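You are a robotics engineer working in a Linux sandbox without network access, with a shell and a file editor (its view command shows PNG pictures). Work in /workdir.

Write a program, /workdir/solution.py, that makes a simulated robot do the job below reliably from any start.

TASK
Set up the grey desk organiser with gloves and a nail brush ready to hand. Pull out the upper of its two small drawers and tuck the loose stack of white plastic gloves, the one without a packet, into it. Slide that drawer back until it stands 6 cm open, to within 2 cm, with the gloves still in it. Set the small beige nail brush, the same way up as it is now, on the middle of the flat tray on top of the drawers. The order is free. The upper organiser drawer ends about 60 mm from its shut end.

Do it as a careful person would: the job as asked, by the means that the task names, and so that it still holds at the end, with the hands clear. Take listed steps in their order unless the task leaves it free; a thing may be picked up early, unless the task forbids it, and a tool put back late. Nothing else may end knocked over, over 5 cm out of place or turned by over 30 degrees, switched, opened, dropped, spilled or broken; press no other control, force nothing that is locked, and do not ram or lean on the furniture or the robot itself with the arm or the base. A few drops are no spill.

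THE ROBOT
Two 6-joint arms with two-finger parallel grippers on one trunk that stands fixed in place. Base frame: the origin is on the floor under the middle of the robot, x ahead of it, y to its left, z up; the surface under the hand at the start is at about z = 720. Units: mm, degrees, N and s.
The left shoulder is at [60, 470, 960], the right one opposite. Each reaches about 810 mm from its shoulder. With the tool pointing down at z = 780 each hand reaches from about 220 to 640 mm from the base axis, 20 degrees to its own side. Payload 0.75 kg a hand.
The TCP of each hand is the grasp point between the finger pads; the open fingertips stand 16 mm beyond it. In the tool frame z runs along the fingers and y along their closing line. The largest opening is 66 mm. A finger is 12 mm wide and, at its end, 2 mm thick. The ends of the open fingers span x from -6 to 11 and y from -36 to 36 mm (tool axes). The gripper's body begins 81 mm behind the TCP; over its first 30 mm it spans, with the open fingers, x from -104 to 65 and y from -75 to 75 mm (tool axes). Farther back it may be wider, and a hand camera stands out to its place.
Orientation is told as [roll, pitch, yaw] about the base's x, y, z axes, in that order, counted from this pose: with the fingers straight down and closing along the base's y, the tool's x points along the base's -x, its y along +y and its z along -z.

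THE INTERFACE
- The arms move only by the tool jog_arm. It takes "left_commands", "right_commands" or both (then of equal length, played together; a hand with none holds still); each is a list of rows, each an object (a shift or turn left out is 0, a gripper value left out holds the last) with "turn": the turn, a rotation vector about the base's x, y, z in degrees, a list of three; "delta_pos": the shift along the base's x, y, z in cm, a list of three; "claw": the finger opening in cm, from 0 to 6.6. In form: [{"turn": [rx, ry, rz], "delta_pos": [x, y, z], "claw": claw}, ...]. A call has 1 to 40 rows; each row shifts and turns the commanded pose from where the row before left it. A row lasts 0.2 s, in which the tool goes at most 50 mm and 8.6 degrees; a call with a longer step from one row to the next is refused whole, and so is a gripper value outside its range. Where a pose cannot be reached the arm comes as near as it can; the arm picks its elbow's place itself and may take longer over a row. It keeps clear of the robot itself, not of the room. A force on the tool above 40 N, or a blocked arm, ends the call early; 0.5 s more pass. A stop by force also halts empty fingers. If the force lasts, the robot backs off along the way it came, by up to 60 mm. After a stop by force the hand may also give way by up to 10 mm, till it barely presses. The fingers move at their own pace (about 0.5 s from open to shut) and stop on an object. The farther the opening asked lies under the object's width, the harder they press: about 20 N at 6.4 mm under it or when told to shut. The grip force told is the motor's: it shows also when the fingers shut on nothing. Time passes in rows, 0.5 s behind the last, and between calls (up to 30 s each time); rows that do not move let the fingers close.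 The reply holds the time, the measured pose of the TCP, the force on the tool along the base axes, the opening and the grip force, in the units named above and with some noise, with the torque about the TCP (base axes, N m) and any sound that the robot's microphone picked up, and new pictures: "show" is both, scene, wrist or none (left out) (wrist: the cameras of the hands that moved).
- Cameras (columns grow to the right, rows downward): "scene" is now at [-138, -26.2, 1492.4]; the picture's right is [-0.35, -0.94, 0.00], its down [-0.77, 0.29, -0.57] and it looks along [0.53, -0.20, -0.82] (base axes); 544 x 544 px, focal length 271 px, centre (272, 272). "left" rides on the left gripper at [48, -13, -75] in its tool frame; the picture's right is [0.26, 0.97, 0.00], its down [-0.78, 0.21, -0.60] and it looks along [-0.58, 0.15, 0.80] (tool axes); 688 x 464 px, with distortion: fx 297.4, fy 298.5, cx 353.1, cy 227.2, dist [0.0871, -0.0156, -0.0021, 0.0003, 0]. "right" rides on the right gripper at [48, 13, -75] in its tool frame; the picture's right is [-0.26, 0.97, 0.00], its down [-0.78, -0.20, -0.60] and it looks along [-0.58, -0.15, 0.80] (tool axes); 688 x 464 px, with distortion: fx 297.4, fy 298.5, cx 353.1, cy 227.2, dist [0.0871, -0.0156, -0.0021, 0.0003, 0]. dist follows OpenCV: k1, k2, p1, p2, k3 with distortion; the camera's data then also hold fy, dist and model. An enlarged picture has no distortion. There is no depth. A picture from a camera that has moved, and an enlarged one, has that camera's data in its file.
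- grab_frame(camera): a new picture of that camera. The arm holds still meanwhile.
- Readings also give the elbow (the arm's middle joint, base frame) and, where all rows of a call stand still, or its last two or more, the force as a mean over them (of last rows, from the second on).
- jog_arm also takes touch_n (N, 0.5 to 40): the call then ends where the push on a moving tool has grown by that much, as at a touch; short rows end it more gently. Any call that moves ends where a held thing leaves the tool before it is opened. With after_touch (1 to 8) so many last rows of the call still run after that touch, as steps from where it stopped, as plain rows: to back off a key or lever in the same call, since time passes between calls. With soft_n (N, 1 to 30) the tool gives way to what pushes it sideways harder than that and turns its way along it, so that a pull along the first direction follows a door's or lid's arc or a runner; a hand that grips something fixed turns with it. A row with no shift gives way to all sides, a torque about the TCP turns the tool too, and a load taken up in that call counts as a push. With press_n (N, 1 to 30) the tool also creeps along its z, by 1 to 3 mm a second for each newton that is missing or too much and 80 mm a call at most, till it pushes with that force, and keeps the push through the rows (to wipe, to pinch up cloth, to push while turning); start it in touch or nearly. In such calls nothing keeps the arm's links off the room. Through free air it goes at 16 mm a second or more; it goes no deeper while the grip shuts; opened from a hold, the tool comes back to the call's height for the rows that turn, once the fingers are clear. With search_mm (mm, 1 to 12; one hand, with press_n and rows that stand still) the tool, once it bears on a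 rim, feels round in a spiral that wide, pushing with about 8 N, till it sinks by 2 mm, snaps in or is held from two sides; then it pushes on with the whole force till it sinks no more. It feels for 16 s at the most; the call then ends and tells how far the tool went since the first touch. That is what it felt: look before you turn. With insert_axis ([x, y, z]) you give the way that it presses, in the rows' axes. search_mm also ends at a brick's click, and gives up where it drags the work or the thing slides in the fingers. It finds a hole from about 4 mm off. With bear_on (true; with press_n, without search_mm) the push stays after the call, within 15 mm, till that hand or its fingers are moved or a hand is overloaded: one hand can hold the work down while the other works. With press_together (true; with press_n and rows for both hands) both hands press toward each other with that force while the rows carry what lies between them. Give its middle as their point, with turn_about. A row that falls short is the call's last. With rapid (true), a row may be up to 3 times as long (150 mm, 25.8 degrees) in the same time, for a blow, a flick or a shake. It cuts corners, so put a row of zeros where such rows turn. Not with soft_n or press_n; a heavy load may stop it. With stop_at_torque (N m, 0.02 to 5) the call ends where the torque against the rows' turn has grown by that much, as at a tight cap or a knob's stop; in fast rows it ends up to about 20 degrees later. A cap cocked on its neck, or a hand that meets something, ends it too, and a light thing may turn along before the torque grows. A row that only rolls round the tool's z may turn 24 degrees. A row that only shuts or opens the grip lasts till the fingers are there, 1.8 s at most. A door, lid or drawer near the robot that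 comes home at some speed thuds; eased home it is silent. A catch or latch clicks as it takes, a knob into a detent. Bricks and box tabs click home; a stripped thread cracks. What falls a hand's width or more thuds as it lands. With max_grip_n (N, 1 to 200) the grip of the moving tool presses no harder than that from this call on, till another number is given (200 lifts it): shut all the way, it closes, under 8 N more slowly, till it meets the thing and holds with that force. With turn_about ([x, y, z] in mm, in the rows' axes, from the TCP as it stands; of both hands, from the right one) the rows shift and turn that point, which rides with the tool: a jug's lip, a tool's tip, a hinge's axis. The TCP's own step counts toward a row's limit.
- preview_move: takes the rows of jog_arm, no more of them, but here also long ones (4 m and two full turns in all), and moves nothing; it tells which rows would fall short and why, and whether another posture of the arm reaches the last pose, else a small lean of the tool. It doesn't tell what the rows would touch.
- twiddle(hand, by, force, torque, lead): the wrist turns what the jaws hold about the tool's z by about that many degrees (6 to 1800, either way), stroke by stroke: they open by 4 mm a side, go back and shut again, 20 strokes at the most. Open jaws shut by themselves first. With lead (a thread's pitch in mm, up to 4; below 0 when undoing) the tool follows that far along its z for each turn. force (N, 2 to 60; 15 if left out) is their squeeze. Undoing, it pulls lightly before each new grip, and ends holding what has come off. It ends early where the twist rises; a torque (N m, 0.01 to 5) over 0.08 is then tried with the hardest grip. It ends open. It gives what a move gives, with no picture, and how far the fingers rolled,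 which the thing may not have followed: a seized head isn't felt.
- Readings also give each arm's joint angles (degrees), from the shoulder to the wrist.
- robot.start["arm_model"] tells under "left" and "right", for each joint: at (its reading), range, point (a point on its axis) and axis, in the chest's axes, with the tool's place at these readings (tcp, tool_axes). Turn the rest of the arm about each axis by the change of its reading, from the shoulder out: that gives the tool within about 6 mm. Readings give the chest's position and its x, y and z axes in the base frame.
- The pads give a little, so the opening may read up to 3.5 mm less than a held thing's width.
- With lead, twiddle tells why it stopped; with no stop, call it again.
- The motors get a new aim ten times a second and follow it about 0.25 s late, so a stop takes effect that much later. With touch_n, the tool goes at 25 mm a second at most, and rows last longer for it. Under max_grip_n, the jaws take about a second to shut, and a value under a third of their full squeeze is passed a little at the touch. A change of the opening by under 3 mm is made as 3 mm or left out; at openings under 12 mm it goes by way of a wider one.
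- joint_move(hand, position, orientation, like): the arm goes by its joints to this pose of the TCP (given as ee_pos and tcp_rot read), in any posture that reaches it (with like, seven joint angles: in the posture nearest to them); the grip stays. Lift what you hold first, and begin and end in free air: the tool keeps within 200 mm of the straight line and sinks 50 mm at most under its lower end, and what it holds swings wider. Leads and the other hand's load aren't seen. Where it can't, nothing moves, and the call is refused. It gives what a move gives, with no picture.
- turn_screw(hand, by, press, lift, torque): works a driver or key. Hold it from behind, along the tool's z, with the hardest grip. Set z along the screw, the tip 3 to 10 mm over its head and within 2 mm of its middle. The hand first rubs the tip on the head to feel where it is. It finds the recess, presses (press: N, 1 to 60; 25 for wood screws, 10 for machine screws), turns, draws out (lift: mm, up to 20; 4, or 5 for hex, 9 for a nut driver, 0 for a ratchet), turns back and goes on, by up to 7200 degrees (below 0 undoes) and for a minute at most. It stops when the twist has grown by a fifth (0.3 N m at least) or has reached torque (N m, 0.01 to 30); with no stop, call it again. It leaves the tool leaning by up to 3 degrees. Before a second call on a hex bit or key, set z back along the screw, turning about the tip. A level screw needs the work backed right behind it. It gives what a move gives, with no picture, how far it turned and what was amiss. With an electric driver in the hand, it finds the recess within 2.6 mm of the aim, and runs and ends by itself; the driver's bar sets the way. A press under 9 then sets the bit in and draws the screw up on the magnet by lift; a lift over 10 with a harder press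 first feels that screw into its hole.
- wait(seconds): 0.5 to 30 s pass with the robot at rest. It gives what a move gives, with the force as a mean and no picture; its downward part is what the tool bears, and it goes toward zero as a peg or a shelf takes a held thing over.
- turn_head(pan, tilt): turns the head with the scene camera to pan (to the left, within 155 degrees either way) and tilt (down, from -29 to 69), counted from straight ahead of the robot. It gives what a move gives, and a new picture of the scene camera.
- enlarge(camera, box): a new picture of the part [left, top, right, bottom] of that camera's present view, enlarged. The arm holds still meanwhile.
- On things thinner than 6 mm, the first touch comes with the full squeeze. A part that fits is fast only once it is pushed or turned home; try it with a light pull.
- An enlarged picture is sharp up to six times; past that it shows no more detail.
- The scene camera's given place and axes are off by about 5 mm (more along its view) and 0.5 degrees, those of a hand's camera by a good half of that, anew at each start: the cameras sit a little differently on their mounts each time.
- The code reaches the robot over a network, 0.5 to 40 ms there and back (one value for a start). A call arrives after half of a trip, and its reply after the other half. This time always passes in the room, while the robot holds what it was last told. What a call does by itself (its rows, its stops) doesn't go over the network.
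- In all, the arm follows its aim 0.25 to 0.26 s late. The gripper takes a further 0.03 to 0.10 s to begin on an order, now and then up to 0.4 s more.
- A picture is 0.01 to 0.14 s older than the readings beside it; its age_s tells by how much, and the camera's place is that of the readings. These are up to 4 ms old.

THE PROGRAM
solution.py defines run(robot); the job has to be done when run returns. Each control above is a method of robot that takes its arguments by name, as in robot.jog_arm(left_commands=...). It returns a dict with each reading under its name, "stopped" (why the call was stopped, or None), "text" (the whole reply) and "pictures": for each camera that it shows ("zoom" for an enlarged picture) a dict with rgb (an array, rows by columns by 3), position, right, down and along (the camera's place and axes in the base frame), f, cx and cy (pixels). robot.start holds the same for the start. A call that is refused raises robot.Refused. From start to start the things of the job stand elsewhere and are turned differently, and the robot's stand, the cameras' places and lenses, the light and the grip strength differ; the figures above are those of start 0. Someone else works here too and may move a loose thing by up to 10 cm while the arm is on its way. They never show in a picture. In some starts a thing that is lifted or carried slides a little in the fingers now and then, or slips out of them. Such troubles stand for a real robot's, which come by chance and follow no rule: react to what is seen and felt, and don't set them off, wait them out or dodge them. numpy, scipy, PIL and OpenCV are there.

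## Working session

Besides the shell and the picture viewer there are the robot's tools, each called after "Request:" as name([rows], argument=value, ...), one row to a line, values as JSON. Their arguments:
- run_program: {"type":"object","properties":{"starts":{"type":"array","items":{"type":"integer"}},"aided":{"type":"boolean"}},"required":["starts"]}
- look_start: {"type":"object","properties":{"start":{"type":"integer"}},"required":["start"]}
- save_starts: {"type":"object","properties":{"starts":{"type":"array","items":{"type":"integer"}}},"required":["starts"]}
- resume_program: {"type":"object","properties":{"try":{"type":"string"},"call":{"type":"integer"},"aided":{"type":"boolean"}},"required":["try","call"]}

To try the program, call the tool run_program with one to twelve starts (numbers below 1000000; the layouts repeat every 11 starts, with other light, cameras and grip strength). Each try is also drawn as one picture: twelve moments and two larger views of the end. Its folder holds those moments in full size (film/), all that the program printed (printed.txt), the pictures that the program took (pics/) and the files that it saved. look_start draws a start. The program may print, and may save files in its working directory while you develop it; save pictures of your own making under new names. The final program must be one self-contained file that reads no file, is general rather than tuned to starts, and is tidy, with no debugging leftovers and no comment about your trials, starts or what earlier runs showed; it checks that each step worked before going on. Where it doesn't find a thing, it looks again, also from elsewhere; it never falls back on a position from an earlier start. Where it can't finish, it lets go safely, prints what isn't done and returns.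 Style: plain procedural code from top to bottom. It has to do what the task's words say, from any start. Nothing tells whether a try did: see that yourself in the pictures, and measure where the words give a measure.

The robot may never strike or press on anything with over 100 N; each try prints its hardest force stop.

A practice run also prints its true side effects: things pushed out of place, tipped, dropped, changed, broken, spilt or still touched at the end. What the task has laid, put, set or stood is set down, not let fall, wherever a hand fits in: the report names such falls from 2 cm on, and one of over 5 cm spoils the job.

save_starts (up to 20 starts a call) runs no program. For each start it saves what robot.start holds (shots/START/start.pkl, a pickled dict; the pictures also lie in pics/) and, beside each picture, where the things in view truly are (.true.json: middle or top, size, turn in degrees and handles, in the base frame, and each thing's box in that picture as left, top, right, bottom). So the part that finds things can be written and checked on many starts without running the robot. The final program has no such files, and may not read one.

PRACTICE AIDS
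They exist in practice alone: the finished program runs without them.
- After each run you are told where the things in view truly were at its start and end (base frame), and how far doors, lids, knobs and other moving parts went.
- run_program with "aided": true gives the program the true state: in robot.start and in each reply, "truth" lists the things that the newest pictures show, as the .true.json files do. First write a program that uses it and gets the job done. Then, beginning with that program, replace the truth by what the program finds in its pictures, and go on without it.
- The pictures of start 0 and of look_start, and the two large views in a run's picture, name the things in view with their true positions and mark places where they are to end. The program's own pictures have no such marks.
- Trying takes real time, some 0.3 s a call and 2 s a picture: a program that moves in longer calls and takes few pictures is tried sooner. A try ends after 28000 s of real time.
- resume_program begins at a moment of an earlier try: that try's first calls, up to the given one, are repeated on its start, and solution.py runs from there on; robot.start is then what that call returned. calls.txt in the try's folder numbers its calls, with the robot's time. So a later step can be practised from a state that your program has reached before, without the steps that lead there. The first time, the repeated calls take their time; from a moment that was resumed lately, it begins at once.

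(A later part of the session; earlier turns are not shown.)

```bash
cd /workdir && cat src/a_arm.py src/e_look.py
```

```text
import cv2
import numpy as np
from scipy.ndimage import map_coordinates
from scipy.optimize import least_squares
from scipy.spatial.transform import Rotation

HANDS = ("left", "right")
SIDE = {"left": -1, "right": 1}
SHOULDER = {"left": np.array([60., 470., 960.]), "right": np.array([60., -470., 960.])}
UPPER_ARM, FOREARM, WRIST_TO_TCP = np.array([60., 0., 300.]), 300., 199.7
TOOL_DOWN = np.diag([-1., 1., -1.])
WRIST_TO_TOOL = np.array([[0., 0., 1.], [0., 1., 0.], [-1., 0., 0.]])
FINGERTIP = np.array([4.6, 0., 14.])      # in the tool frame
OPEN = 66.
TABLE = 720.
PLATE_EDGE, PLATE_HALF, PLATE_TOP = 165., 540., 810.      # the plate that the arms are mounted on
UP = np.array([0., 0., 1.])

# A joint rests off its aim by its give under gravity, plus or minus its friction (degrees).
GIVE = np.array([0., -.2, -.12, -.57, -.28, 0.])
FRICTION = np.array([.15, .5, .38, .17, .24, .08])
LOAD_FRICTION = np.array([0., .095, 0., 0., 0., 0.])


class Setback(Exception):
    """A step did not work; it may be tried again after a new look."""


# ---------------------------------------------------------------- geometry

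def unit(v):
    return v / np.linalg.norm(v, axis=-1, keepdims=True)


def wrap(angle, period=360.):
    return (angle + period / 2) % period - period / 2


def rot_x(angle):
    c, s = np.cos(np.radians(angle)), np.sin(np.radians(angle))
    return np.array([[1, 0, 0], [0, c, -s], [0, s, c]])


def rot_y(angle):
    c, s = np.cos(np.radians(angle)), np.sin(np.radians(angle))
    return np.array([[c, 0, s], [0, 1, 0], [-s, 0, c]])


def rot_z(angle):
    c, s = np.cos(np.radians(angle)), np.sin(np.radians(angle))
    return np.array([[c, -s, 0], [s, c, 0], [0, 0, 1]])


def from_vector(turn):
    return Rotation.from_rotvec(turn, degrees=True).as_matrix()


def to_vector(matrix):
    return Rotation.from_matrix(matrix).as_rotvec(degrees=True)


def bearing(v):
    return np.degrees(np.arctan2(v[1], v[0]))


def tool_axes(heading, lean, roll=0.):
    """Fingers pointing down, then swung up by lean toward heading, and rolled about themselves."""
    return rot_z(heading) @ rot_y(-lean) @ TOOL_DOWN @ rot_z(roll)


# ---------------------------------------------------------------- kinematics

def arm_links(hand, q):
    """Elbow, wrist, tool axes and joint axes at the joint angles q."""
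    side = SIDE[hand]
    waist = rot_z(side * q[0])
    elbow = SHOULDER[hand] + waist @ rot_y(q[1]) @ UPPER_ARM
    fore = waist @ rot_y(q[1] + q[2] - 90)
    rolled = fore @ rot_x(side * q[3])
    R = rolled @ rot_y(q[4]) @ WRIST_TO_TOOL @ rot_z(side * q[5])
    axes = np.array([side * UP, waist[:, 1], waist[:, 1], side * fore[:, 0], rolled[:, 1], side * R[:, 2]])
    return elbow, elbow + FOREARM * fore[:, 0], R, axes


def forward(hand, q):
    _, wrist, R, _ = arm_links(hand, q)
    return wrist + WRIST_TO_TCP * R[:, 2], R


def inverse(hand, p, R):
    """Both wrist postures that reach a pose; none where it is out of reach."""
    side = SIDE[hand]
    wrist = p - WRIST_TO_TCP * R[:, 2] - SHOULDER[hand]
    upper = np.linalg.norm(UPPER_ARM)
    c = (wrist @ wrist - upper ** 2 - FOREARM ** 2) / (2 * upper * FOREARM)
    if abs(c) >= 1:
        return []
    bend, crank = np.arccos(c), np.arctan2(UPPER_ARM[0], UPPER_ARM[2])
    lift = np.arctan2(np.hypot(*wrist[:2]), wrist[2]) - np.arctan2(FOREARM * np.sin(bend), upper + FOREARM * c)
    waist, shoulder, elbow = bearing(wrist), np.degrees(lift - crank), np.degrees(bend + crank)
    M = (rot_z(waist) @ rot_y(shoulder + elbow - 90)).T @ R
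    postures = []
    for flip in (1, -1):
        pitch = flip * np.degrees(np.arccos(np.clip(M[0, 2], -1, 1)))
        roll = np.degrees(np.arctan2(flip * M[1, 2], -flip * M[2, 2]))
        spin = bearing(((rot_x(roll) @ rot_y(pitch) @ WRIST_TO_TOOL).T @ M)[:, 0])
        postures.append(np.array([side * waist, shoulder, elbow, side * roll, pitch, side * spin]))
    return postures


def nearest_posture(hand, p, R, near):
    postures = [near + wrap(q - near) for q in inverse(hand, p, R)]
    return min(postures, key=lambda q: np.abs(q - near).sum()) if postures else None


def gravity_torques(hand, q):
    elbow, wrist, R, axes = arm_links(hand, q)
    shoulder = SHOULDER[hand]
    pivots = np.array([shoulder, shoulder, elbow, wrist, wrist, wrist])
    torques = np.zeros(6)
    for centre, mass, joints in (((shoulder + elbow) / 2, .8, 2), ((elbow + wrist) / 2, .7, 3), (wrist + 100 * R[:, 2], .8, 6)):
        torques[:joints] += mass * (np.cross(centre - pivots, -UP) * axes).sum(1)[:joints] / 100
    return torques


def sag_and_friction(arm, q):
    torques = gravity_torques(arm["hand"], q)
    return GIVE * torques, FRICTION + LOAD_FRICTION * np.abs(torques)


# ---------------------------------------------------------------- moving the arms

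def read_pose(reply, hand):
    R = Rotation.from_euler("xyz", reply[hand + "_tcp_rot"], degrees=True).as_matrix() @ TOOL_DOWN
    return np.array(reply[hand + "_ee_pos"], float), R


def take_readings(arm, reply):
    hand = arm["hand"]
    rough = np.delete(np.array(reply[hand + "_joint angles"], float), 2)
    exact = nearest_posture(hand, *read_pose(reply, hand), rough)
    arm["q"] = exact if exact is not None and np.abs(exact - rough).max() < 1 else rough
    arm["width"] = reply[hand + "_gripper_width"]
    arm["force"] = np.array(reply[hand + "_wrist_force"], float)


def forget_calibration(arm):
    arm.update(sightings=[], offsets=np.zeros(6), shift=np.zeros(3), lens=nominal_lens_place(arm["hand"]), lens_axes=nominal_lens_axes(arm["hand"]))


def new_arm(robot, hand):
    arm = dict(robot=robot, hand=hand, aim=read_pose(robot.start, hand), load=0., way_out=None, way_back=None, goal=None, failed=[])
    forget_calibration(arm)
    take_readings(arm, robot.start)
    return arm


def true_pose(arm, q=None):
    """Where the tool really is at the read joint angles, by the calibration."""
    p, R = forward(arm["hand"], (arm["q"] if q is None else q) + arm["offsets"])
    return p + arm["shift"], R


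def joints_for(arm, p, R, near):
    """The joint readings at which the tool really is at this pose."""
    q = nearest_posture(arm["hand"], p - arm["shift"], R, near + arm["offsets"])
    return None if q is None else q - arm["offsets"]


def straight_way(arm, start, p, R, step, turn_step=6.):
    """Joint angles along the straight line from the joint angles start to a pose; None where it leaves the reach."""
    p0, R0 = true_pose(arm, start)
    turn = to_vector(R @ R0.T)
    count = int(max(1, np.ceil(np.linalg.norm(p - p0) / step), np.ceil(np.linalg.norm(turn) / turn_step)))
    way = [start]
    for t in np.arange(1, count + 1) / count:
        way.append(joints_for(arm, p0 + t * (p - p0), from_vector(t * turn) @ R0, way[-1]))
        if way[-1] is None:
            return None
    return way[1:]


def check_stop(arm, reply):
    if reply["stopped"]:
        arm["aim"] = read_pose(reply, arm["hand"])
        raise Setback("the %s arm was stopped: %s" % (arm["hand"], reply["stopped"]))


def send(arm, rows, **options):
    reply = arm["robot"].jog_arm(**{arm["hand"] + "_commands": rows}, **options)
    take_readings(arm, reply)
    check_stop(arm, reply)
    return reply


def rows_to(arm, q):
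    """Rows that take the commanded pose to the joint angles q."""
    p, R = forward(arm["hand"], q)
    shift, turn = p - arm["aim"][0], to_vector(R @ arm["aim"][1].T)
    count = int(max(1, np.ceil(np.linalg.norm(shift) / 48), np.ceil(np.linalg.norm(turn) / 8.4)))
    arm["aim"] = (p, R)
    return [{"delta_pos": (shift / count / 10).tolist(), "turn": (turn / count).tolist()} for _ in range(count)]


def follow(arm, way, **options):
    """Lead the joints along a way, aiming ahead of each by its sag and friction."""
    q = arm["q"]
    sag, friction = sag_and_friction(arm, q)
    aim = nearest_posture(arm["hand"], *arm["aim"], q)
    lead = np.zeros(6) if aim is None else np.clip((aim - q - sag) / friction, -2.5, 2.5)
    moving = np.abs(way[-1] - q) > 1.5
    if moving.any():
        lead = np.where(moving, np.clip(lead, -1, 1), lead)
    rows = []
    for goal in way:
        pull = np.clip((goal - q) / .08, -2, 2)
        lead = np.where(pull > 0, np.maximum(lead, np.minimum(lead + pull, 1)), np.minimum(lead, np.maximum(lead + pull, -1)))
        sag, friction = sag_and_friction(arm, goal)
        rows += rows_to(arm, goal + sag + lead * friction)
        q = goal
    for first in range(0, len(rows), 40):
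        send(arm, rows[first:first + 40], **options)


def glide(arm, p, R=None, step=25., **options):
    """Move the tool in a straight line, step mm a row."""
    R = true_pose(arm)[1] if R is None else R
    way = straight_way(arm, arm["q"], np.asarray(p, float), R, step)
    if way is None:
        raise Setback("a pose is out of the %s arm's reach" % arm["hand"])
    follow(arm, way, **options)


def reach(arm, p, R, step=25., within=1.5, tries=4):
    """Glide through free air and correct until the fingertips are there. Returns how far off they are."""
    for _ in range(tries):
        glide(arm, p, R, step)
        now, axes = true_pose(arm)
        miss = np.linalg.norm(now + axes @ FINGERTIP - p - R @ FINGERTIP)
        if miss < within:
            break
    return miss


def nudge(arm, height):
    arm["aim"] = arm["aim"][0] + height * UP, arm["aim"][1]
    send(arm, [{"delta_pos": [0, 0, height / 10]}])


def press_down(arm, p, R, force):
    """Lower the tool, which should touch at about the pose p, R, till it presses with this force. Returns the reading for no press."""
    glide(arm, p + 22 * UP, R, 10)
    glide(arm, p + 13 * UP, R, 3)
    free = arm["force"][2]
    glide(arm, p + 3 * UP, R, 3)
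    lowest = arm["aim"][0][2] - 30
    while arm["force"][2] - free < force:
        debug("press", (true_pose(arm)[0] - p)[2], arm["force"][2] - free)
        if arm["aim"][0][2] < lowest:
            raise Setback("the %s hand found nothing to bear on" % arm["hand"])
        nudge(arm, -np.clip((force + free - arm["force"][2]) / 3, 1.2, 2.5))
    debug("pressed", (true_pose(arm)[0] - p)[2], arm["force"][2] - free)
    return free


def swing(arm, q):
    """Go by the joints, through free air, to the joint angles q."""
    sag, friction = sag_and_friction(arm, q)
    aim = q + sag + friction * np.clip(q - arm["q"], -1, 1)
    p, R = forward(arm["hand"], aim)
    angles = Rotation.from_matrix(R @ TOOL_DOWN).as_euler("xyz", degrees=True)
    reply = arm["robot"].joint_move(hand=arm["hand"], position=p.tolist(), orientation=angles.tolist(), like=np.insert(aim, 2, 0).tolist())
    take_readings(arm, reply)
    arm["aim"] = (p, R)
    check_stop(arm, reply)


def grip(arm, opening, **options):
    send(arm, [{"claw": opening / 10}, {}], **options)


# ---------------------------------------------------------------- looking round

PANS = (0, -40, 40)
SIGHTINGS = 5
ORGANISER_MIDDLE = (40, -70, 50)


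def overview(robot, pan):
    view = make_view(robot.turn_head(pan=pan, tilt=50)["pictures"]["scene"])
    view.update(hidden=plate_mask(view), pan=pan)
    return view


def zoom(robot, scene, point, half):
    """An enlarged part of the scene camera's view, half mm to each side of a point."""
    size = np.array(scene["grey"].shape[::-1])
    half = min(half * scene["K"][0, 0] / ((point - scene["C"]) @ scene["R"][:, 2]), size.min() / 2 - 2)
    middle = np.clip(pixels_of(scene, point), half + 1, size - half - 1)
    view = make_view(robot.enlarge(camera="scene", box=[int(c) for c in (*(middle - half), *(middle + half))])["pictures"]["zoom"])
    view["hidden"] = plate_mask(view)
    return view


def without_brush(view):
    """The view with the brush marked as hiding what lies behind it."""
    wood = np.any([view["hidden"] & False] + wood_patches(view), axis=0)
    return dict(view, hidden=view["hidden"] | (cv2.dilate(wood.astype(np.uint8), np.ones((7, 7), np.uint8)) > 0))


def organiser_near(robot, world, scene, guess):
    """Take the organiser's place and opening into the world, if it stands near the guess."""
    close = zoom(robot, scene, at(guess, *ORGANISER_MIDDLE), 270)
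    clear = without_brush(close)
    box, score = settle_organiser(clear, guess, world["opening"])
    if score < .35:
        return False
    opening = drawer_opening(clear, *camera_in(box, close))
    if abs(opening - world["opening"]) > 15:
        box, score = settle_organiser(clear, box, opening)
        opening = drawer_opening(clear, *camera_in(box, close))
    if score < .5:
        return False
    world.update(box=box, opening=opening, scene=scene, close=close)
    return True


def find_organiser(robot, world):
    for pan in sorted(PANS, key=lambda pan: pan != world["scene"]["pan"]):
        scene = overview(robot, pan)
        if world["box"] and organiser_near(robot, world, scene, world["box"]):
            return
        if any(organiser_near(robot, world, scene, guess) for guess in organiser_guesses(scene, world["opening"])):
            return
    raise Setback("the organiser is not in sight")


def in_box(box, point):
    return box["axes"].T @ (point - box["origin"])


def brush_in(view, world):
    """The brush, on the organiser's tray or on the table."""
    brush = see_brush(view, TABLE + TRAY_MIDDLE[2])
    if brush and (np.abs(in_box(world["box"], brush["place"]) - TRAY_MIDDLE)[:2] < [92, 55]).all():
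        return brush
    return see_brush(view, TABLE)


def brush_from_head(robot, world, scene):
    for wood in wood_patches(scene)[:3]:
        spot = on_level(scene, np.argwhere(wood).mean(0)[::-1], TABLE + 30)
        if np.linalg.norm(spot[:2]) < 1000:
            close = zoom(robot, scene, spot, 130)
            brush = brush_in(dict(close, hidden=plate_mask(close, 38)), world)
            if brush:
                return brush


def gloves_in(view, world, margin=15):
    return see_gloves(view, plate_mask(view) | organiser_mask(view, world["box"], world["opening"], margin))


def gloves_from_head(robot, world, scene):
    gloves = gloves_in(scene, world)
    return gloves and gloves_in(zoom(robot, scene, gloves["place"], 190), world)


def search(robot, arms, world, from_head, from_hand):
    """Look for a thing that the head didn't see: to the sides, then with the hands along the mounting plate."""
    try:
        for pan in PANS:
            found = from_head(robot, world, overview(robot, pan)) if pan != world["scene"]["pan"] else None
            if found:
                return found
    finally:
        world["scene"] = overview(robot, world["scene"]["pan"])
    for arm in sorted(arms.values(), key=lambda arm: np.linalg.norm(SHOULDER[arm["hand"]] - world["box"]["origin"])):
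        learn_arm(arms, arm, world)
        for y in -SIDE[arm["hand"]] * np.array([430, 150]):
            postures = view_postures(arm, world, np.array([PLATE_EDGE + 40, y, TABLE]), 180, (280, 340))
            if postures:
                travel(arm, world, min(postures, key=lambda choice: choice[0] + abs(wrap(bearing(gaze_of(arm, choice[1])) - 180)) / 20)[1])
                found = from_hand(hand_view(arm), world)
                if found and found["place"][0] < PLATE_EDGE + 100 and abs(found["place"][1] - y) < 200 and abs(found["place"][1]) < PLATE_HALF:
                    return found
                arm["failed"].append(arm["goal"])


def gaze_of(arm, q):
    return true_pose(arm, q)[1] @ arm["lens_axes"][:, 2]


def bare_spots(world, radius, but=None):
    """Places on the table with nothing on it within the radius, but for the thing with this outline."""
    scene = world["scene"]
    taken = (scene["grey"] > 1.75 * table_grey(scene, ~scene["hidden"]) + 10).astype(np.uint8)
    if but is not None:
        own = np.zeros_like(taken)
        fill_hull(own, pixels_of(scene, np.c_[but, np.full(len(but), TABLE)]))
        taken[cv2.dilate(own, np.ones((9, 9), np.uint8)) > 0] = 0
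    angles = np.radians(np.arange(0, 360, 10))
    disc = np.vstack([r * np.c_[np.cos(angles), np.sin(angles), 0 * angles] for r in np.linspace(0, radius, 10)])
    spots = [np.array([x, y, TABLE]) for x in range(300, 480, 30) for y in range(-500, 501, 40)]
    return [spot for spot in spots if not look_up(taken, pixels_of(scene, spot + disc)).any()]


def changes_since(earlier, world, grid):
    """Where, over a grid (u, v) at the height of the drawer's rim, the organiser looks brighter and darker than at an earlier survey."""
    view, then, box = world["close"], earlier["close"], earlier["box"]
    R, C = camera_in(world["box"], view)
    at_rim = np.c_[grid.reshape(-1, 2), np.full(grid.size // 2, DRAWER_RIM)]
    D = unit(at_rim - C)
    distance = cast(organiser_model(world["opening"]), C, D)[0]
    points = C + D * np.where(np.isinf(distance), -C[2] / D[:, 2], distance)[:, None]
    points[(points[:, 0] < -.1) & (points[:, 2] > 55), 0] += world["opening"] - earlier["opening"]
    now = look_up(cv2.GaussianBlur(view["grey"], (0, 0), 1), project(view["K"], R, C, at_rim))
    before, pixels = cv2.GaussianBlur(then["grey"], (0, 0), 1), pixels_of(then, box["origin"] + points @ box["axes"].T)
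    brightest, darkest = (look_up(spread(before, np.ones((5, 5), np.uint8)), pixels) for spread in (cv2.dilate, cv2.erode))
    return np.reshape([(now > 1.1 * brightest + 6) & (darkest > 0), now < .9 * darkest - 3], (2, *grid.shape[:2]))


def gloves_at_drawer(world):
    """Compare the organiser with its pictures from when the drawer was empty.

    Returns whether the drawer holds something, and the place (u, v) of a part that hangs out of it, or None."""
    opening, widest = world["opening"], max(world["empty"], key=lambda earlier: earlier["opening"])
    grid = np.stack(np.meshgrid(np.arange(-opening - 90, 110, 2.), np.arange(-130, 130, 2.)), -1)
    beyond = np.maximum(np.maximum(grid[..., 0], -opening - grid[..., 0]), np.abs(grid[..., 1]) - DRAWER_HALF)
    brighter, darker = changes_since(widest, world, grid)
    share = (brighter | darker)[beyond < -3].mean() if opening > 20 else 1.
    alike = min(world["empty"], key=lambda earlier: abs(earlier["opening"] - opening))
    out = brighter & changes_since(alike, world, grid)[0] & (beyond > 3)
    count, labels, stats, _ = cv2.connectedComponentsWithStats(cv2.morphologyEx(out.astype(np.uint8), cv2.MORPH_OPEN, np.ones((3, 3), np.uint8)))
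    near = [k for k in range(1, count) if stats[k, 4] > 25 and beyond[labels == k].min() < 45]
    stray = grid[labels == max(near, key=lambda k: stats[k, 4])].mean(0) if near else None
    debug("at drawer", share, stats[1:, 4], stray)
    return share > .12, stray


def park(arm, world):
    if np.abs(arm["q"] - PARK).max() > 4:
        travel(arm, world, PARK)


def prepared(arms, world, choose):
    """The plan (cost, arm, ...) that choose() makes once its arm is calibrated."""
    while True:
        choice = choose()
        known = bool(choice[1]["sightings"])
        learn_arm(arms, choice[1], world)
        if known:
            return choice


def learn_arm(arms, arm, world):
    """Make this arm ready to work: the other one parked, and its readings calibrated on views of the organiser."""
    for other in arms.values():
        if other is not arm:
            park(other, world)
    if arm["sightings"]:
        return
    box, tried = world["box"], []
    postures = view_postures(arm, world, at(box, 40, -50, 70), bearing(box["axes"][:, 0]), (280, 360, 440, 520))
    grip(arm, OPEN)
    try:
        while postures and len(tried) < 10:
            postures.sort(key=lambda choice: choice[0] + np.abs(choice[1] - arm["q"]).max() / 100
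                          - 4 * min([1] + [np.linalg.norm(np.clip(choice[1] - q, -45, 45)) / 75 for q in tried]))
            tried.append(postures.pop(0)[1])
            travel(arm, world, tried[-1])
            view = hand_view(arm)
            fit = fit_organiser(without_brush(view), box, world["opening"], *((5., 18.) if len(arm["sightings"]) > 1 else (8., 25.)))
            debug_fit(view, fit, world, box)
            if fit["score"] > .55:
                arm["sightings"].append((view, fit, box))
                misfits = calibrate(arm)
                debug("calibrated", arm["hand"], misfits, arm["offsets"], arm["shift"], arm["lens"] - nominal_lens_place(arm["hand"]))
                if len(misfits) >= SIGHTINGS:
                    if misfits.max() < 4:
                        return
                    del arm["sightings"][misfits.argmax()]
        raise Setback("the %s hand's views of the organiser don't agree" % arm["hand"])
    except Exception:
        forget_calibration(arm)
        raise


def organiser_from_hand(arm, world):
    """The organiser as it lies from this hand, right here."""
    view = without_brush(hand_view(arm))
    fit = fit_organiser(view, world["box"], world["opening"], 2.5, 8.)
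    debug_fit(view, fit, world, world["box"])
    if fit["score"] < .45:
        raise Setback("the organiser is not where it was")
    axes = view["R"] @ fit["R"].T
    return dict(origin=view["C"] - axes @ fit["C"], axes=axes)


def hidden_by_arms(view, arms):
    mask = np.zeros(view["grey"].shape, np.uint8)
    for arm in arms.values():
        balls = arm_balls(arm["hand"], arm["q"] + arm["offsets"], arm["width"])[:, :4] + [*arm["shift"], 18]
        upper_arm = [(*(balls[0, :3] + t * (SHOULDER[arm["hand"]] - balls[0, :3])), 60) for t in (.25, .5, .75)]
        load = [(*(true_pose(arm)[0] - 40 * UP), 80)] if arm["load"] else []
        for *centre, radius in (*balls, *upper_arm, *load):
            depth = (centre - view["C"]) @ view["R"][:, 2]
            if depth > 100:
                cv2.circle(mask, pixels_of(view, centre).astype(int).tolist(), int(radius * view["K"][0, 0] / depth), 1, -1)
    return mask > 0


def check_organiser(arms, arm, world):
    """Make sure, past the arm, that the organiser's edges are still where the last survey saw them."""
    box, then = world["box"], world["close"]
    now = without_brush(zoom(arm["robot"], world["scene"], at(box, *ORGANISER_MIDDLE), 270))
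    now["hidden"] |= hidden_by_arms(now, arms)
    edges = visible_edges(now, *camera_in(box, now), organiser_model(world["opening"]), 8)
    placement = np.array([[*box["origin"][:2], bearing(box["axes"][:, 0])]])
    for axis in (0, 1):
        these = [part[np.abs(edges[1][:, axis]) > .9] for part in edges]
        if len(these[0]) > 15:
            share = placement_scores(now, these, placement, 2.)[0] / max(placement_scores(then, these, placement, 2.)[0], .1)
            debug("organiser share", len(these[0]), share)
            if share < .6:
                raise Setback("the organiser has been moved")
```

```bash
cd /workdir && cat src/d_plan.py src/f_brush.py
```

```text
# ---------------------------------------------------------------- planning the arms' ways

LOWEST = np.array([-171., -100., 42., -171., -101., -171.])
HIGHEST = np.array([171., 66., 154., 171., 122., 171.])
PARK = np.array([0., -50., 100., 0., 100., -90.])

# The hand as balls: the place in the tool frame, the radius, and the berth that the robot gives its own body with it.
PALM_BALLS = np.array([(0, 0, -200, 38, 0), (0, 0, -165, 36, 3), (0, 0, -125, 36, 3), (46, 0, -80, 22, 6), (-58, 0, -118, 26, 17), (-82, 0, -118, 26, 17)]
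                      + [(x, y, -93, 16, 14) for x in (-14, 14) for y in (-61, -30, 0, 30, 61)], float)
FINGER_BALLS = np.array([(6, 10, -60, 20, 20), (4, 8, -35, 14, 22), (3, 5, -10, 10, 16), (4.6, 1, 10, 5, 15)], float)
BODY = [np.zeros((3, 3)), np.array([np.eye(3)] * 3),      # the mounting plate and the arms' feet, as blocks
        np.array([(-300., -600, PLATE_TOP - 25), (-100, 403, 800), (-100, -537, 800)]),
        np.array([(PLATE_EDGE, 600., PLATE_TOP + 18), (127, 537, 960), (127, -403, 960)])]


def obstacles(world):
    """The room as blocks: each one's origin, axes, lowest corner and highest corner."""
    base, side = (np.zeros(3), np.eye(3)), PLATE_HALF
    blocks = [(*base, (-2e3, -2e3, 0), (2e3, 2e3, TABLE))]
    if world["box"]:
        frame = world["box"]["origin"], world["box"]["axes"]
        side = max(side, *(abs(at(world["box"], u, v, 0)[1]) for u in (0, 184) for v in (-231, 55)))
        blocks += [(*frame, (0, -231, 0), (184, 55, 113)), (*frame, (-world["opening"] - LIP_DEPTH, -49, 50), (0, 49, 102)),
                   (*frame, (222, -2e3, 0), (2e3, 2e3, 2e3)), (*frame, (0, -2e3, 0), (222, -260, 200))]
    if world["brush"]:
        blocks.append((world["brush"]["place"], rot_z(world["brush"]["yaw"]), BRUSH_SIZE * [-.5, -.5, 0], BRUSH_SIZE * [.5, .5, 1]))
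    for front, beyond in ((2e3, side), (PLATE_EDGE, PLATE_HALF)):      # unseen walls may stand beside the robot
        blocks += [(*base, (-2e3, beyond + 35, 0), (front, 2e3, 2e3)), (*base, (-2e3, -2e3, 0), (front, -beyond - 35, 2e3))]
    return [np.array(column, float) for column in zip(*blocks)]


def arm_balls(hand, q, width):
    """The arm as balls, those of the fingers' ends last."""
    elbow, wrist, R, _ = arm_links(hand, q)
    finger = FINGER_BALLS + [0, width / 2, 0, 0, 0]
    tool = np.vstack([PALM_BALLS, np.hstack([finger, finger * [1, -1, 1, 1, 1]]).reshape(-1, 5)])
    links = [(*(elbow + t * (wrist - elbow)), 42 - 10 * t, 14) for t in (0, .3, .6, .8)]
    return np.vstack([links, np.c_[wrist + (tool[:, :3] + WRIST_TO_TCP * UP) @ R.T, tool[:, 3:]]])


def gap(balls, origins, axes, low, high):
    beyond = np.abs((balls[None, :, :3] - origins[:, None]) @ axes - (low + high)[:, None] / 2) - (high - low)[:, None] / 2
    return (np.linalg.norm(np.maximum(beyond, 0), axis=2) + np.minimum(beyond.max(2), 0) - balls[:, 3]).min()


def clearance(arm, q, room, width, touching=False, load=0.):
    """The arm's least distance from the room and the robot's body. The ends of touching fingers don't count."""
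    balls, as_read = arm_balls(arm["hand"], q + arm["offsets"], width), arm_balls(arm["hand"], q, width)
    balls[:, :3] += arm["shift"]
    as_read[:, 3] += as_read[:, 4]
    from_body = min(gap(balls, *BODY), gap(as_read, *BODY))
    balls = balls[:-4] if touching else balls
    if load:
        balls = np.vstack([balls, [*(true_pose(arm, q)[0] - (load - 50) * UP), 50, 0]])
    return min(from_body, gap(balls, *room))


def strain(q):
    """0 for an easy posture; it grows toward a straight elbow, a straight wrist and the joints' ends."""
    margins = np.minimum(q - LOWEST, HIGHEST - q)
    if margins.min() < 0 or abs(q[4]) < 12:
        return np.inf
    return (max(0, 70 - q[2]) / 14) ** 2 + (max(0, 30 - abs(q[4])) / 10) ** 2 + ((np.maximum(0, 12 - margins) / 10) ** 2).sum()


def plan(arm, room, poses, width):
    """The cost of working through poses (place, axes, touching) in one posture, and the joint angles at the first."""
    best = np.inf, None
    for first in inverse(arm["hand"], poses[0][0] - arm["shift"], poses[0][1]):
        way = [first - arm["offsets"]]
        for p, R, _ in poses[1:]:
            way.append(joints_for(arm, p, R, way[-1]))
            if way[-1] is None or way[-1][4] * first[4] < 0 or np.abs(way[-1] - way[-2]).max() > 75:
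                break
        else:
            cost = max(strain(q) for q in way) + 2.5 * sum(np.abs(way[0] - q).max() < 12 for q in arm["failed"])
            if cost < best[0]:
                least = min(clearance(arm, q, room, width, pose[2]) for q, pose in zip(way, poses))
                cost += (max(0, 30 - least) / 12) ** 2 if least > 7 else np.inf
                best = min(best, (cost, way[0]), key=lambda choice: choice[0])
    return best


def twist(start, end):
    """The cost of carrying something from these joint angles to those."""
    return np.abs(end - start).max() / 200 + (start[4] * end[4] < 0)


def cheapest(choices, what):
    """The choice of least cost; each is a tuple that begins with its cost."""
    best = min(choices, key=lambda choice: choice[0], default=(np.inf,))
    if np.isinf(best[0]):
        raise Setback("no arm can " + what)
    return best


def between(a, b, step):
    count = int(max(1, np.ceil(np.abs(b - a).max() / step)))
    return [a + (b - a) * t / count for t in range(1, count + 1)]


def route(arm, world, goal):
    """The shortest of some ways by the joints to the joint angles goal that keeps well clear."""
    room, start = obstacles(world), arm["q"]

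    def lifted(q, angle):
        return np.maximum(q - [0, angle, 0, 0, 0, 0], LOWEST)

    def room_along(way):
        points = [q for a, b in zip([start] + way, way) for q in between(a, b, 5)]
        return min(clearance(arm, q, room, arm["width"], load=arm["load"]) for q in points)

    wanted = min(35., *(clearance(arm, q, room, arm["width"], load=arm["load"]) - 2 for q in (start, goal)))
    ways = [[goal]]
    for angle in (10, 25):
        ways += [[lifted(goal, angle), goal], [lifted(start, angle), goal], [lifted(start, angle), lifted(goal, angle), goal]]
    for fold in (np.array([-5., 85.]), PARK[1:3]):
        over_start, over_goal = (np.r_[q[0], fold, q[3:]] for q in (start, goal))
        ways += [[over_goal, goal], [over_start, goal], [over_start, over_goal, goal], [lifted(start, 10), over_goal, goal]]
    for way in ways:
        if room_along(way) >= wanted:
            return way
    way = max(ways, key=room_along)
    if room_along(way) < min(wanted, 10):
        raise Setback("the %s arm has no free way" % arm["hand"])
    return way


def travel(arm, world, goal):
    """Take the arm through free air to the joint angles goal."""
    arm["goal"] = goal
    for corner in route(arm, world, goal):
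        for q in between(arm["q"], corner, 70):
            if abs(q[4]) > 8 and np.abs(q - arm["q"]).max() > 2:
                try:
                    swing(arm, q)
                except arm["robot"].Refused:
                    debug("swing refused", arm["q"], q)
                    follow(arm, between(arm["q"], q, 3))
                if np.abs(q - arm["q"]).max() > 10:
                    raise Setback("the %s arm did not get there" % arm["hand"])


def level_way(arm, world, goal):
    """Joint angles along straight lines, up and over, to the joint angles goal, with the load kept level; None if there is no such way."""
    room, (p0, R0), (p, R) = obstacles(world), true_pose(arm), true_pose(arm, goal)
    wanted = min(20., *(clearance(arm, q, room, arm["width"], load=arm["load"]) - 2 for q in (arm["q"], goal)))
    short = to_vector(R @ R0.T)
    for turn in (short, short - 360 * unit(short + 1e-6)):
        for share in (.7, .35, .02):
            corners = np.array([p0, [*(p0 + share * (p - p0))[:2], max(p0[2], p[2])], p])
            lengths = np.cumsum(np.linalg.norm(np.diff(corners, axis=0, prepend=[p0]), axis=1))
            way = [arm["q"]]
            for t in np.linspace(0, 1, int(max(lengths[-1] / 20, np.linalg.norm(turn) / 6)) + 2)[1:]:
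                place = np.array([np.interp(t * lengths[-1], lengths, column) for column in corners.T])
                q = joints_for(arm, place, from_vector(t * turn) @ R0, way[-1])
                if q is None or np.abs(q - way[-1]).max() > 20 or np.isinf(strain(q)) or clearance(arm, q, room, arm["width"], load=arm["load"]) < wanted:
                    break
                way.append(q)
            if np.abs(way[-1] - goal).max() < .1:
                return way[1:]


def carry(arm, world, goal):
    """Take the arm and its load to the joint angles goal."""
    way, arm["goal"] = level_way(arm, world, goal), goal
    debug("level way", way and len(way))
    if way:
        follow(arm, way)
    else:
        travel(arm, world, goal)


def leave(arm, world):
    """Let go and draw the hand back from its work. What it still carries goes back to where it was taken."""
    way_back, arm["way_back"] = arm["way_back"], None
    if way_back and not arm["way_out"] and arm["width"] > 1:
        above, opening, p, R = way_back
        arm["way_out"] = (opening, *true_pose(arm, above))
        carry(arm, world, above)
        glide(arm, p, R, 6)
    way_out, arm["way_out"], arm["load"] = arm["way_out"], None, 0.
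    if way_out:
        grip(arm, way_out[0])
        glide(arm, *way_out[1:], 10)


def lift(arm, p, R, height, opening, load):
    """Lift what the hand has taken at the pose p, R; it hangs load mm below."""
    arm.update(way_out=None, way_back=(joints_for(arm, p + height * UP, R, arm["q"]), opening, p, R), load=load)
    glide(arm, p + height * UP, R, 10)


def looking_at(arm, target, R, distance):
    """The pose, with the tool axes R, from which the hand's camera sees the target just over the fingertips."""
    axes = arm["lens_axes"]
    return target - R @ (arm["lens"] + distance * unit(axes[:, 2] - .27 * axes[:, 1])), R, False


def view_postures(arm, world, target, facing, distances):
    """Easy postures, with their cost, from which the hand's camera looks down at the target, toward the bearing facing."""
    room, found = obstacles(world), []
    for lean in (0, 20, 40, 60):
        for heading in np.arange(0, 360, 30) if lean else [0]:
            for roll in np.arange(0, 360, 45):
                R = tool_axes(heading, lean, roll)
                gaze = unit(target - looking_at(arm, target, R, 1e4)[0])
                if -.94 < gaze[2] < -.45 and abs(wrap(bearing(gaze) - facing)) < 65:
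                    for distance in distances:
                        cost, q = plan(arm, room, [looking_at(arm, target, R, distance)], OPEN)
                        if cost < 2 and clearance(arm, q, room, OPEN) > 40:
                            found.append((cost + (distance - distances[0]) / 100, q))
                            break
    return found


# ---------------------------------------------------------------- moving the brush

PAD = np.array([4., 0., 0.])      # the middle of the finger pads, in the tool frame
AJAR, TIPPED = 56., 58.


def work_room(world):
    return obstacles(dict(world, brush=None))


def raised(pose, height):
    return pose[0] + height * UP, pose[1], False


def brush_grasps():
    """Ways to hold the brush across its width: a cost, the place held and the tool's axes, in the brush's frame."""
    for lean in (0, 12, 24, 36, 48):
        for heading in (0, 180):
            for roll in (0, 180) if lean else (0,):
                for short in (0, 22):
                    yield (lean / 45) ** 2 + short / 22, rot_z(heading) @ [-short, 0, 25], tool_axes(heading, lean, roll)


def hand_on_brush(brush, grasp, skew=0.):
    """The tool's pose for a grasp. Fingers that come skewed turn the brush square to them as they shut."""
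    R = rot_z(brush["yaw"] + skew) @ grasp[2]
    return brush["place"] + rot_z(brush["yaw"]) @ grasp[1] - R @ PAD, R, True


def plan_pick(arm, room, brush, grasp):
    """The cost, the joint angles for a first look, and the skew."""
    best = np.inf, None, 0
    for skew in (0, -15, 15):
        if best[0] > abs(skew) / 10:
            hold = hand_on_brush(brush, grasp, skew)
            cost, q = plan(arm, room, [looking_at(arm, brush["place"] + 30 * UP, hold[1], 190), raised(hold, 50), hold, raised(hold, 75)], AJAR)
            level_gaze = max(0, (hold[1] @ arm["lens_axes"][:, 2])[2] + .5)
            best = min(best, (cost + abs(skew) / 10 + 20 * level_gaze ** 2, q, skew), key=lambda choice: choice[0])
    return best


def tipping_poses(target, grasp):
    """The tool's poses with the held brush tipped onto its left long edge, and drawn back from there."""
    p, R, _ = hand_on_brush(target, grasp)
    along, left, _ = rot_z(target["yaw"]).T
    edge, turn = target["place"] + BRUSH_SIZE[1] / 2 * left, from_vector(-TIPPED * along)
    return [(edge + turn @ (p - edge) + back * left + up * UP, turn @ R, True) for back, up in ((0, 3), (30, 3), (50, 13), (60, 60))]


def plan_put(arm, room, target, grasp):
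    poses = tipping_poses(target, grasp) if target.get("tipped") else [hand_on_brush(target, grasp)]
    return plan(arm, room, [raised(poses[0], 60)] + poses, 42 if target.get("tipped") else AJAR)


def carries(arms, room, brush, targets):
    """Every way for one arm to carry the brush to one of the targets: (cost, arm, grasp, target)."""
    for arm in arms.values():
        for grasp in brush_grasps():
            cost, start, _ = plan_pick(arm, room, brush, grasp)
            for target in targets if np.isfinite(cost) else ():
                more, end = plan_put(arm, room, target, grasp)
                if np.isfinite(more):
                    yield grasp[0] + cost + target["cost"] + more + twist(start, end), arm, grasp, target


def plan_brush(arms, world):
    """The next carry: to the goal, or else to a bare spot from which that can be reached. A fallen brush's goal is to be rolled over."""
    room, box = work_room(world), world["box"]
    spots = sorted(bare_spots(world, 95), key=lambda spot: np.linalg.norm(spot - [340, 0, TABLE]))[:16]
    if world["brush"]["roll"]:
        goals = [dict(place=spot, yaw=yaw, tipped=True, cost=0.) for spot in spots[::2] for yaw in range(0, 360, 30)]
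    else:
        goals = [dict(place=at(box, *TRAY_MIDDLE), yaw=bearing(box["axes"][:, 0]) + flip + turn, cost=(turn / 25) ** 2)
                 for turn in (0, -12, 12, -24, 24, -36, 36) for flip in (0, 180)]
    direct = min(carries(arms, room, world["brush"], goals), key=lambda choice: choice[0], default=(np.inf,))
    if direct[0] < 8.5:
        return direct
    puts = [(grasp[0] + min([np.inf] + [goal["cost"] + plan_put(arm, room, goal, grasp)[0] for goal in goals]), arm, grasp)
            for arm in arms.values() for grasp in brush_grasps()]
    puts, relays = [put for put in puts if put[0] < 7], []
    for spot in spots:
        for yaw in range(0, 180, 30):
            relay = dict(place=spot, yaw=yaw)
            cost = min([np.inf] + [cost + plan_pick(arm, room, relay, grasp)[0] for cost, arm, grasp in puts])
            relays += [dict(relay, yaw=yaw + flip, cost=cost + 4) for flip in (0, 180) if np.isfinite(cost)]
    return cheapest([direct, *carries(arms, room, world["brush"], relays)], "carry the brush")


def brush_from_hand(arm, world, expected):
    """A closer look at the brush, which should lie about as it did. If it lies on another face, the next plan starts from this look."""
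    brush = see_brush(hand_view(arm), expected["place"][2])
    debug("brush from hand", brush, expected)
    if not brush or np.linalg.norm(brush["place"] - expected["place"]) > 28:
        raise Setback("the brush is not where it was")
    turn = wrap(brush["yaw"] - expected["yaw"], 360 if brush["roll"] == 90 else 180)
    if brush["roll"] != expected["roll"] or abs(turn) > 15:
        world.update(brush=brush, fresh=True)
        raise Setback("the brush lies otherwise than it seemed")
    return dict(brush, yaw=expected["yaw"] + turn)


def held_pose(grasp, slide):
    """The brush's place and axes in the tool frame, once it has slid (along x, along z, tipped, along y) from a grasp."""
    axes = rot_y(slide[2]) @ grasp[2].T
    return PAD + [slide[0], slide[3], slide[1]] - axes @ grasp[1], axes


def seen_slide(arm, grasp):
    """How far the held brush seems to have slid between the fingers; None where the picture doesn't tell."""
    view = hand_view(arm)
    if not 24 < arm["width"] < 42:
        raise Setback("the brush is not in the hand")
    view.update(R=arm["lens_axes"], C=arm["lens"])
    place, axes = held_pose(grasp, np.zeros(4))
    unmoved = drawn_hull(view, pixels_of(view, place + brush_outline() @ axes.T))
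    woods, starts = [wood for wood in wood_patches(view) if unmoved[wood].mean() > .3], [np.array([0., 0., tip, 0.]) for tip in (0, -25, 25)]
    if woods:
        slide, overlap = fit_brush(view, np.any(woods, axis=0), lambda x: held_pose(grasp, x), starts, np.array([6., 4., 6., 1.]))
        debug("in hand", slide, overlap)
        return slide if overlap > .7 else None


def hand_over_target(target, held, R):
    """The tool's place, with the axes R, at which the held brush just stands on the target."""
    place, axes = R @ held[0], R @ held[1]
    corners = np.array([(x, y, 0) for x in (-40, 40) for y in (-13, 13)]) @ axes.T
    return target["place"] - place - corners[:, 2].min() * UP


def set_brush_down(arms, arm, world, grasp, target, at_first):
    carry(arm, world, cheapest([plan_put(arm, work_room(world), target, grasp)], "set the brush down")[1])
    check_organiser(arms, arm, world)
    R, now = hand_on_brush(target, grasp)[1], seen_slide(arm, grasp)
    p = hand_over_target(target, held_pose(grasp, np.zeros(4) if now is None or at_first is None else now - at_first), R)
    reach(arm, p + 32 * UP, R, 12, within=2.5)
    arm["way_out"] = (AJAR, p + 60 * UP, R)
    press_down(arm, p, R, 5.)
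    debug_truth(arm, "down")
    leave(arm, world)


def roll_brush_over(arm, world, grasp, target):
    """Tip the brush past its balance on the table, and draw the fingers off it so that it settles a quarter turn on."""
    carry(arm, world, cheapest([plan_put(arm, work_room(world), target, grasp)], "roll the brush over")[1])
    (p, R, _), *drawn_back, clear = tipping_poses(target, grasp)
    reach(arm, p + 32 * UP, R, 12, within=2.5)
    arm["way_out"] = (42, *clear[:2])
    press_down(arm, p - 3 * UP, R, 3.5)
    debug_truth(arm, "tipped")
    lower = (true_pose(arm)[0] - p)[2] + 1
    grip(arm, 42)
    for place, _, _ in drawn_back:
        glide(arm, place + lower * UP, R, 4)
        debug_truth(arm, "rolled")
    arm["way_out"] = (AJAR, *clear[:2])
    leave(arm, world)


def move_brush(robot, arms, world):
    world["brush"] = world["brush"] or search(robot, arms, world, brush_from_head, brush_in)
    if not world["brush"]:
        raise Setback("the brush is not in sight")
    cost, arm, grasp, target = prepared(arms, world, lambda: plan_brush(arms, world))
    debug("brush plan", cost, arm["hand"], grasp[1], grasp[2][:, 2], target)
    grip(arm, OPEN)
    _, q, skew = cheapest([plan_pick(arm, work_room(world), world["brush"], grasp)], "pick up the brush")
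    travel(arm, world, q)
    brush = brush_from_hand(arm, world, world["brush"])
    reach(arm, *raised(hand_on_brush(brush, grasp, skew), 50)[:2], within=3)
    brush = brush_from_hand(arm, world, brush)
    p, R, _ = hand_on_brush(brush, grasp, skew)
    grip(arm, AJAR)
    arm["way_out"] = (AJAR, p + 60 * UP, R)
    reach(arm, p, R, 8, within=2, tries=2)
    grip(arm, 0)
    debug_truth(arm, "gripped")
    at_first = seen_slide(arm, grasp)
    world["brush"] = None
    lift(arm, p, R, 75, AJAR, 50.)
    if target.get("tipped"):
        roll_brush_over(arm, world, grasp, target)
    else:
        set_brush_down(arms, arm, world, grasp, target, at_first)
```

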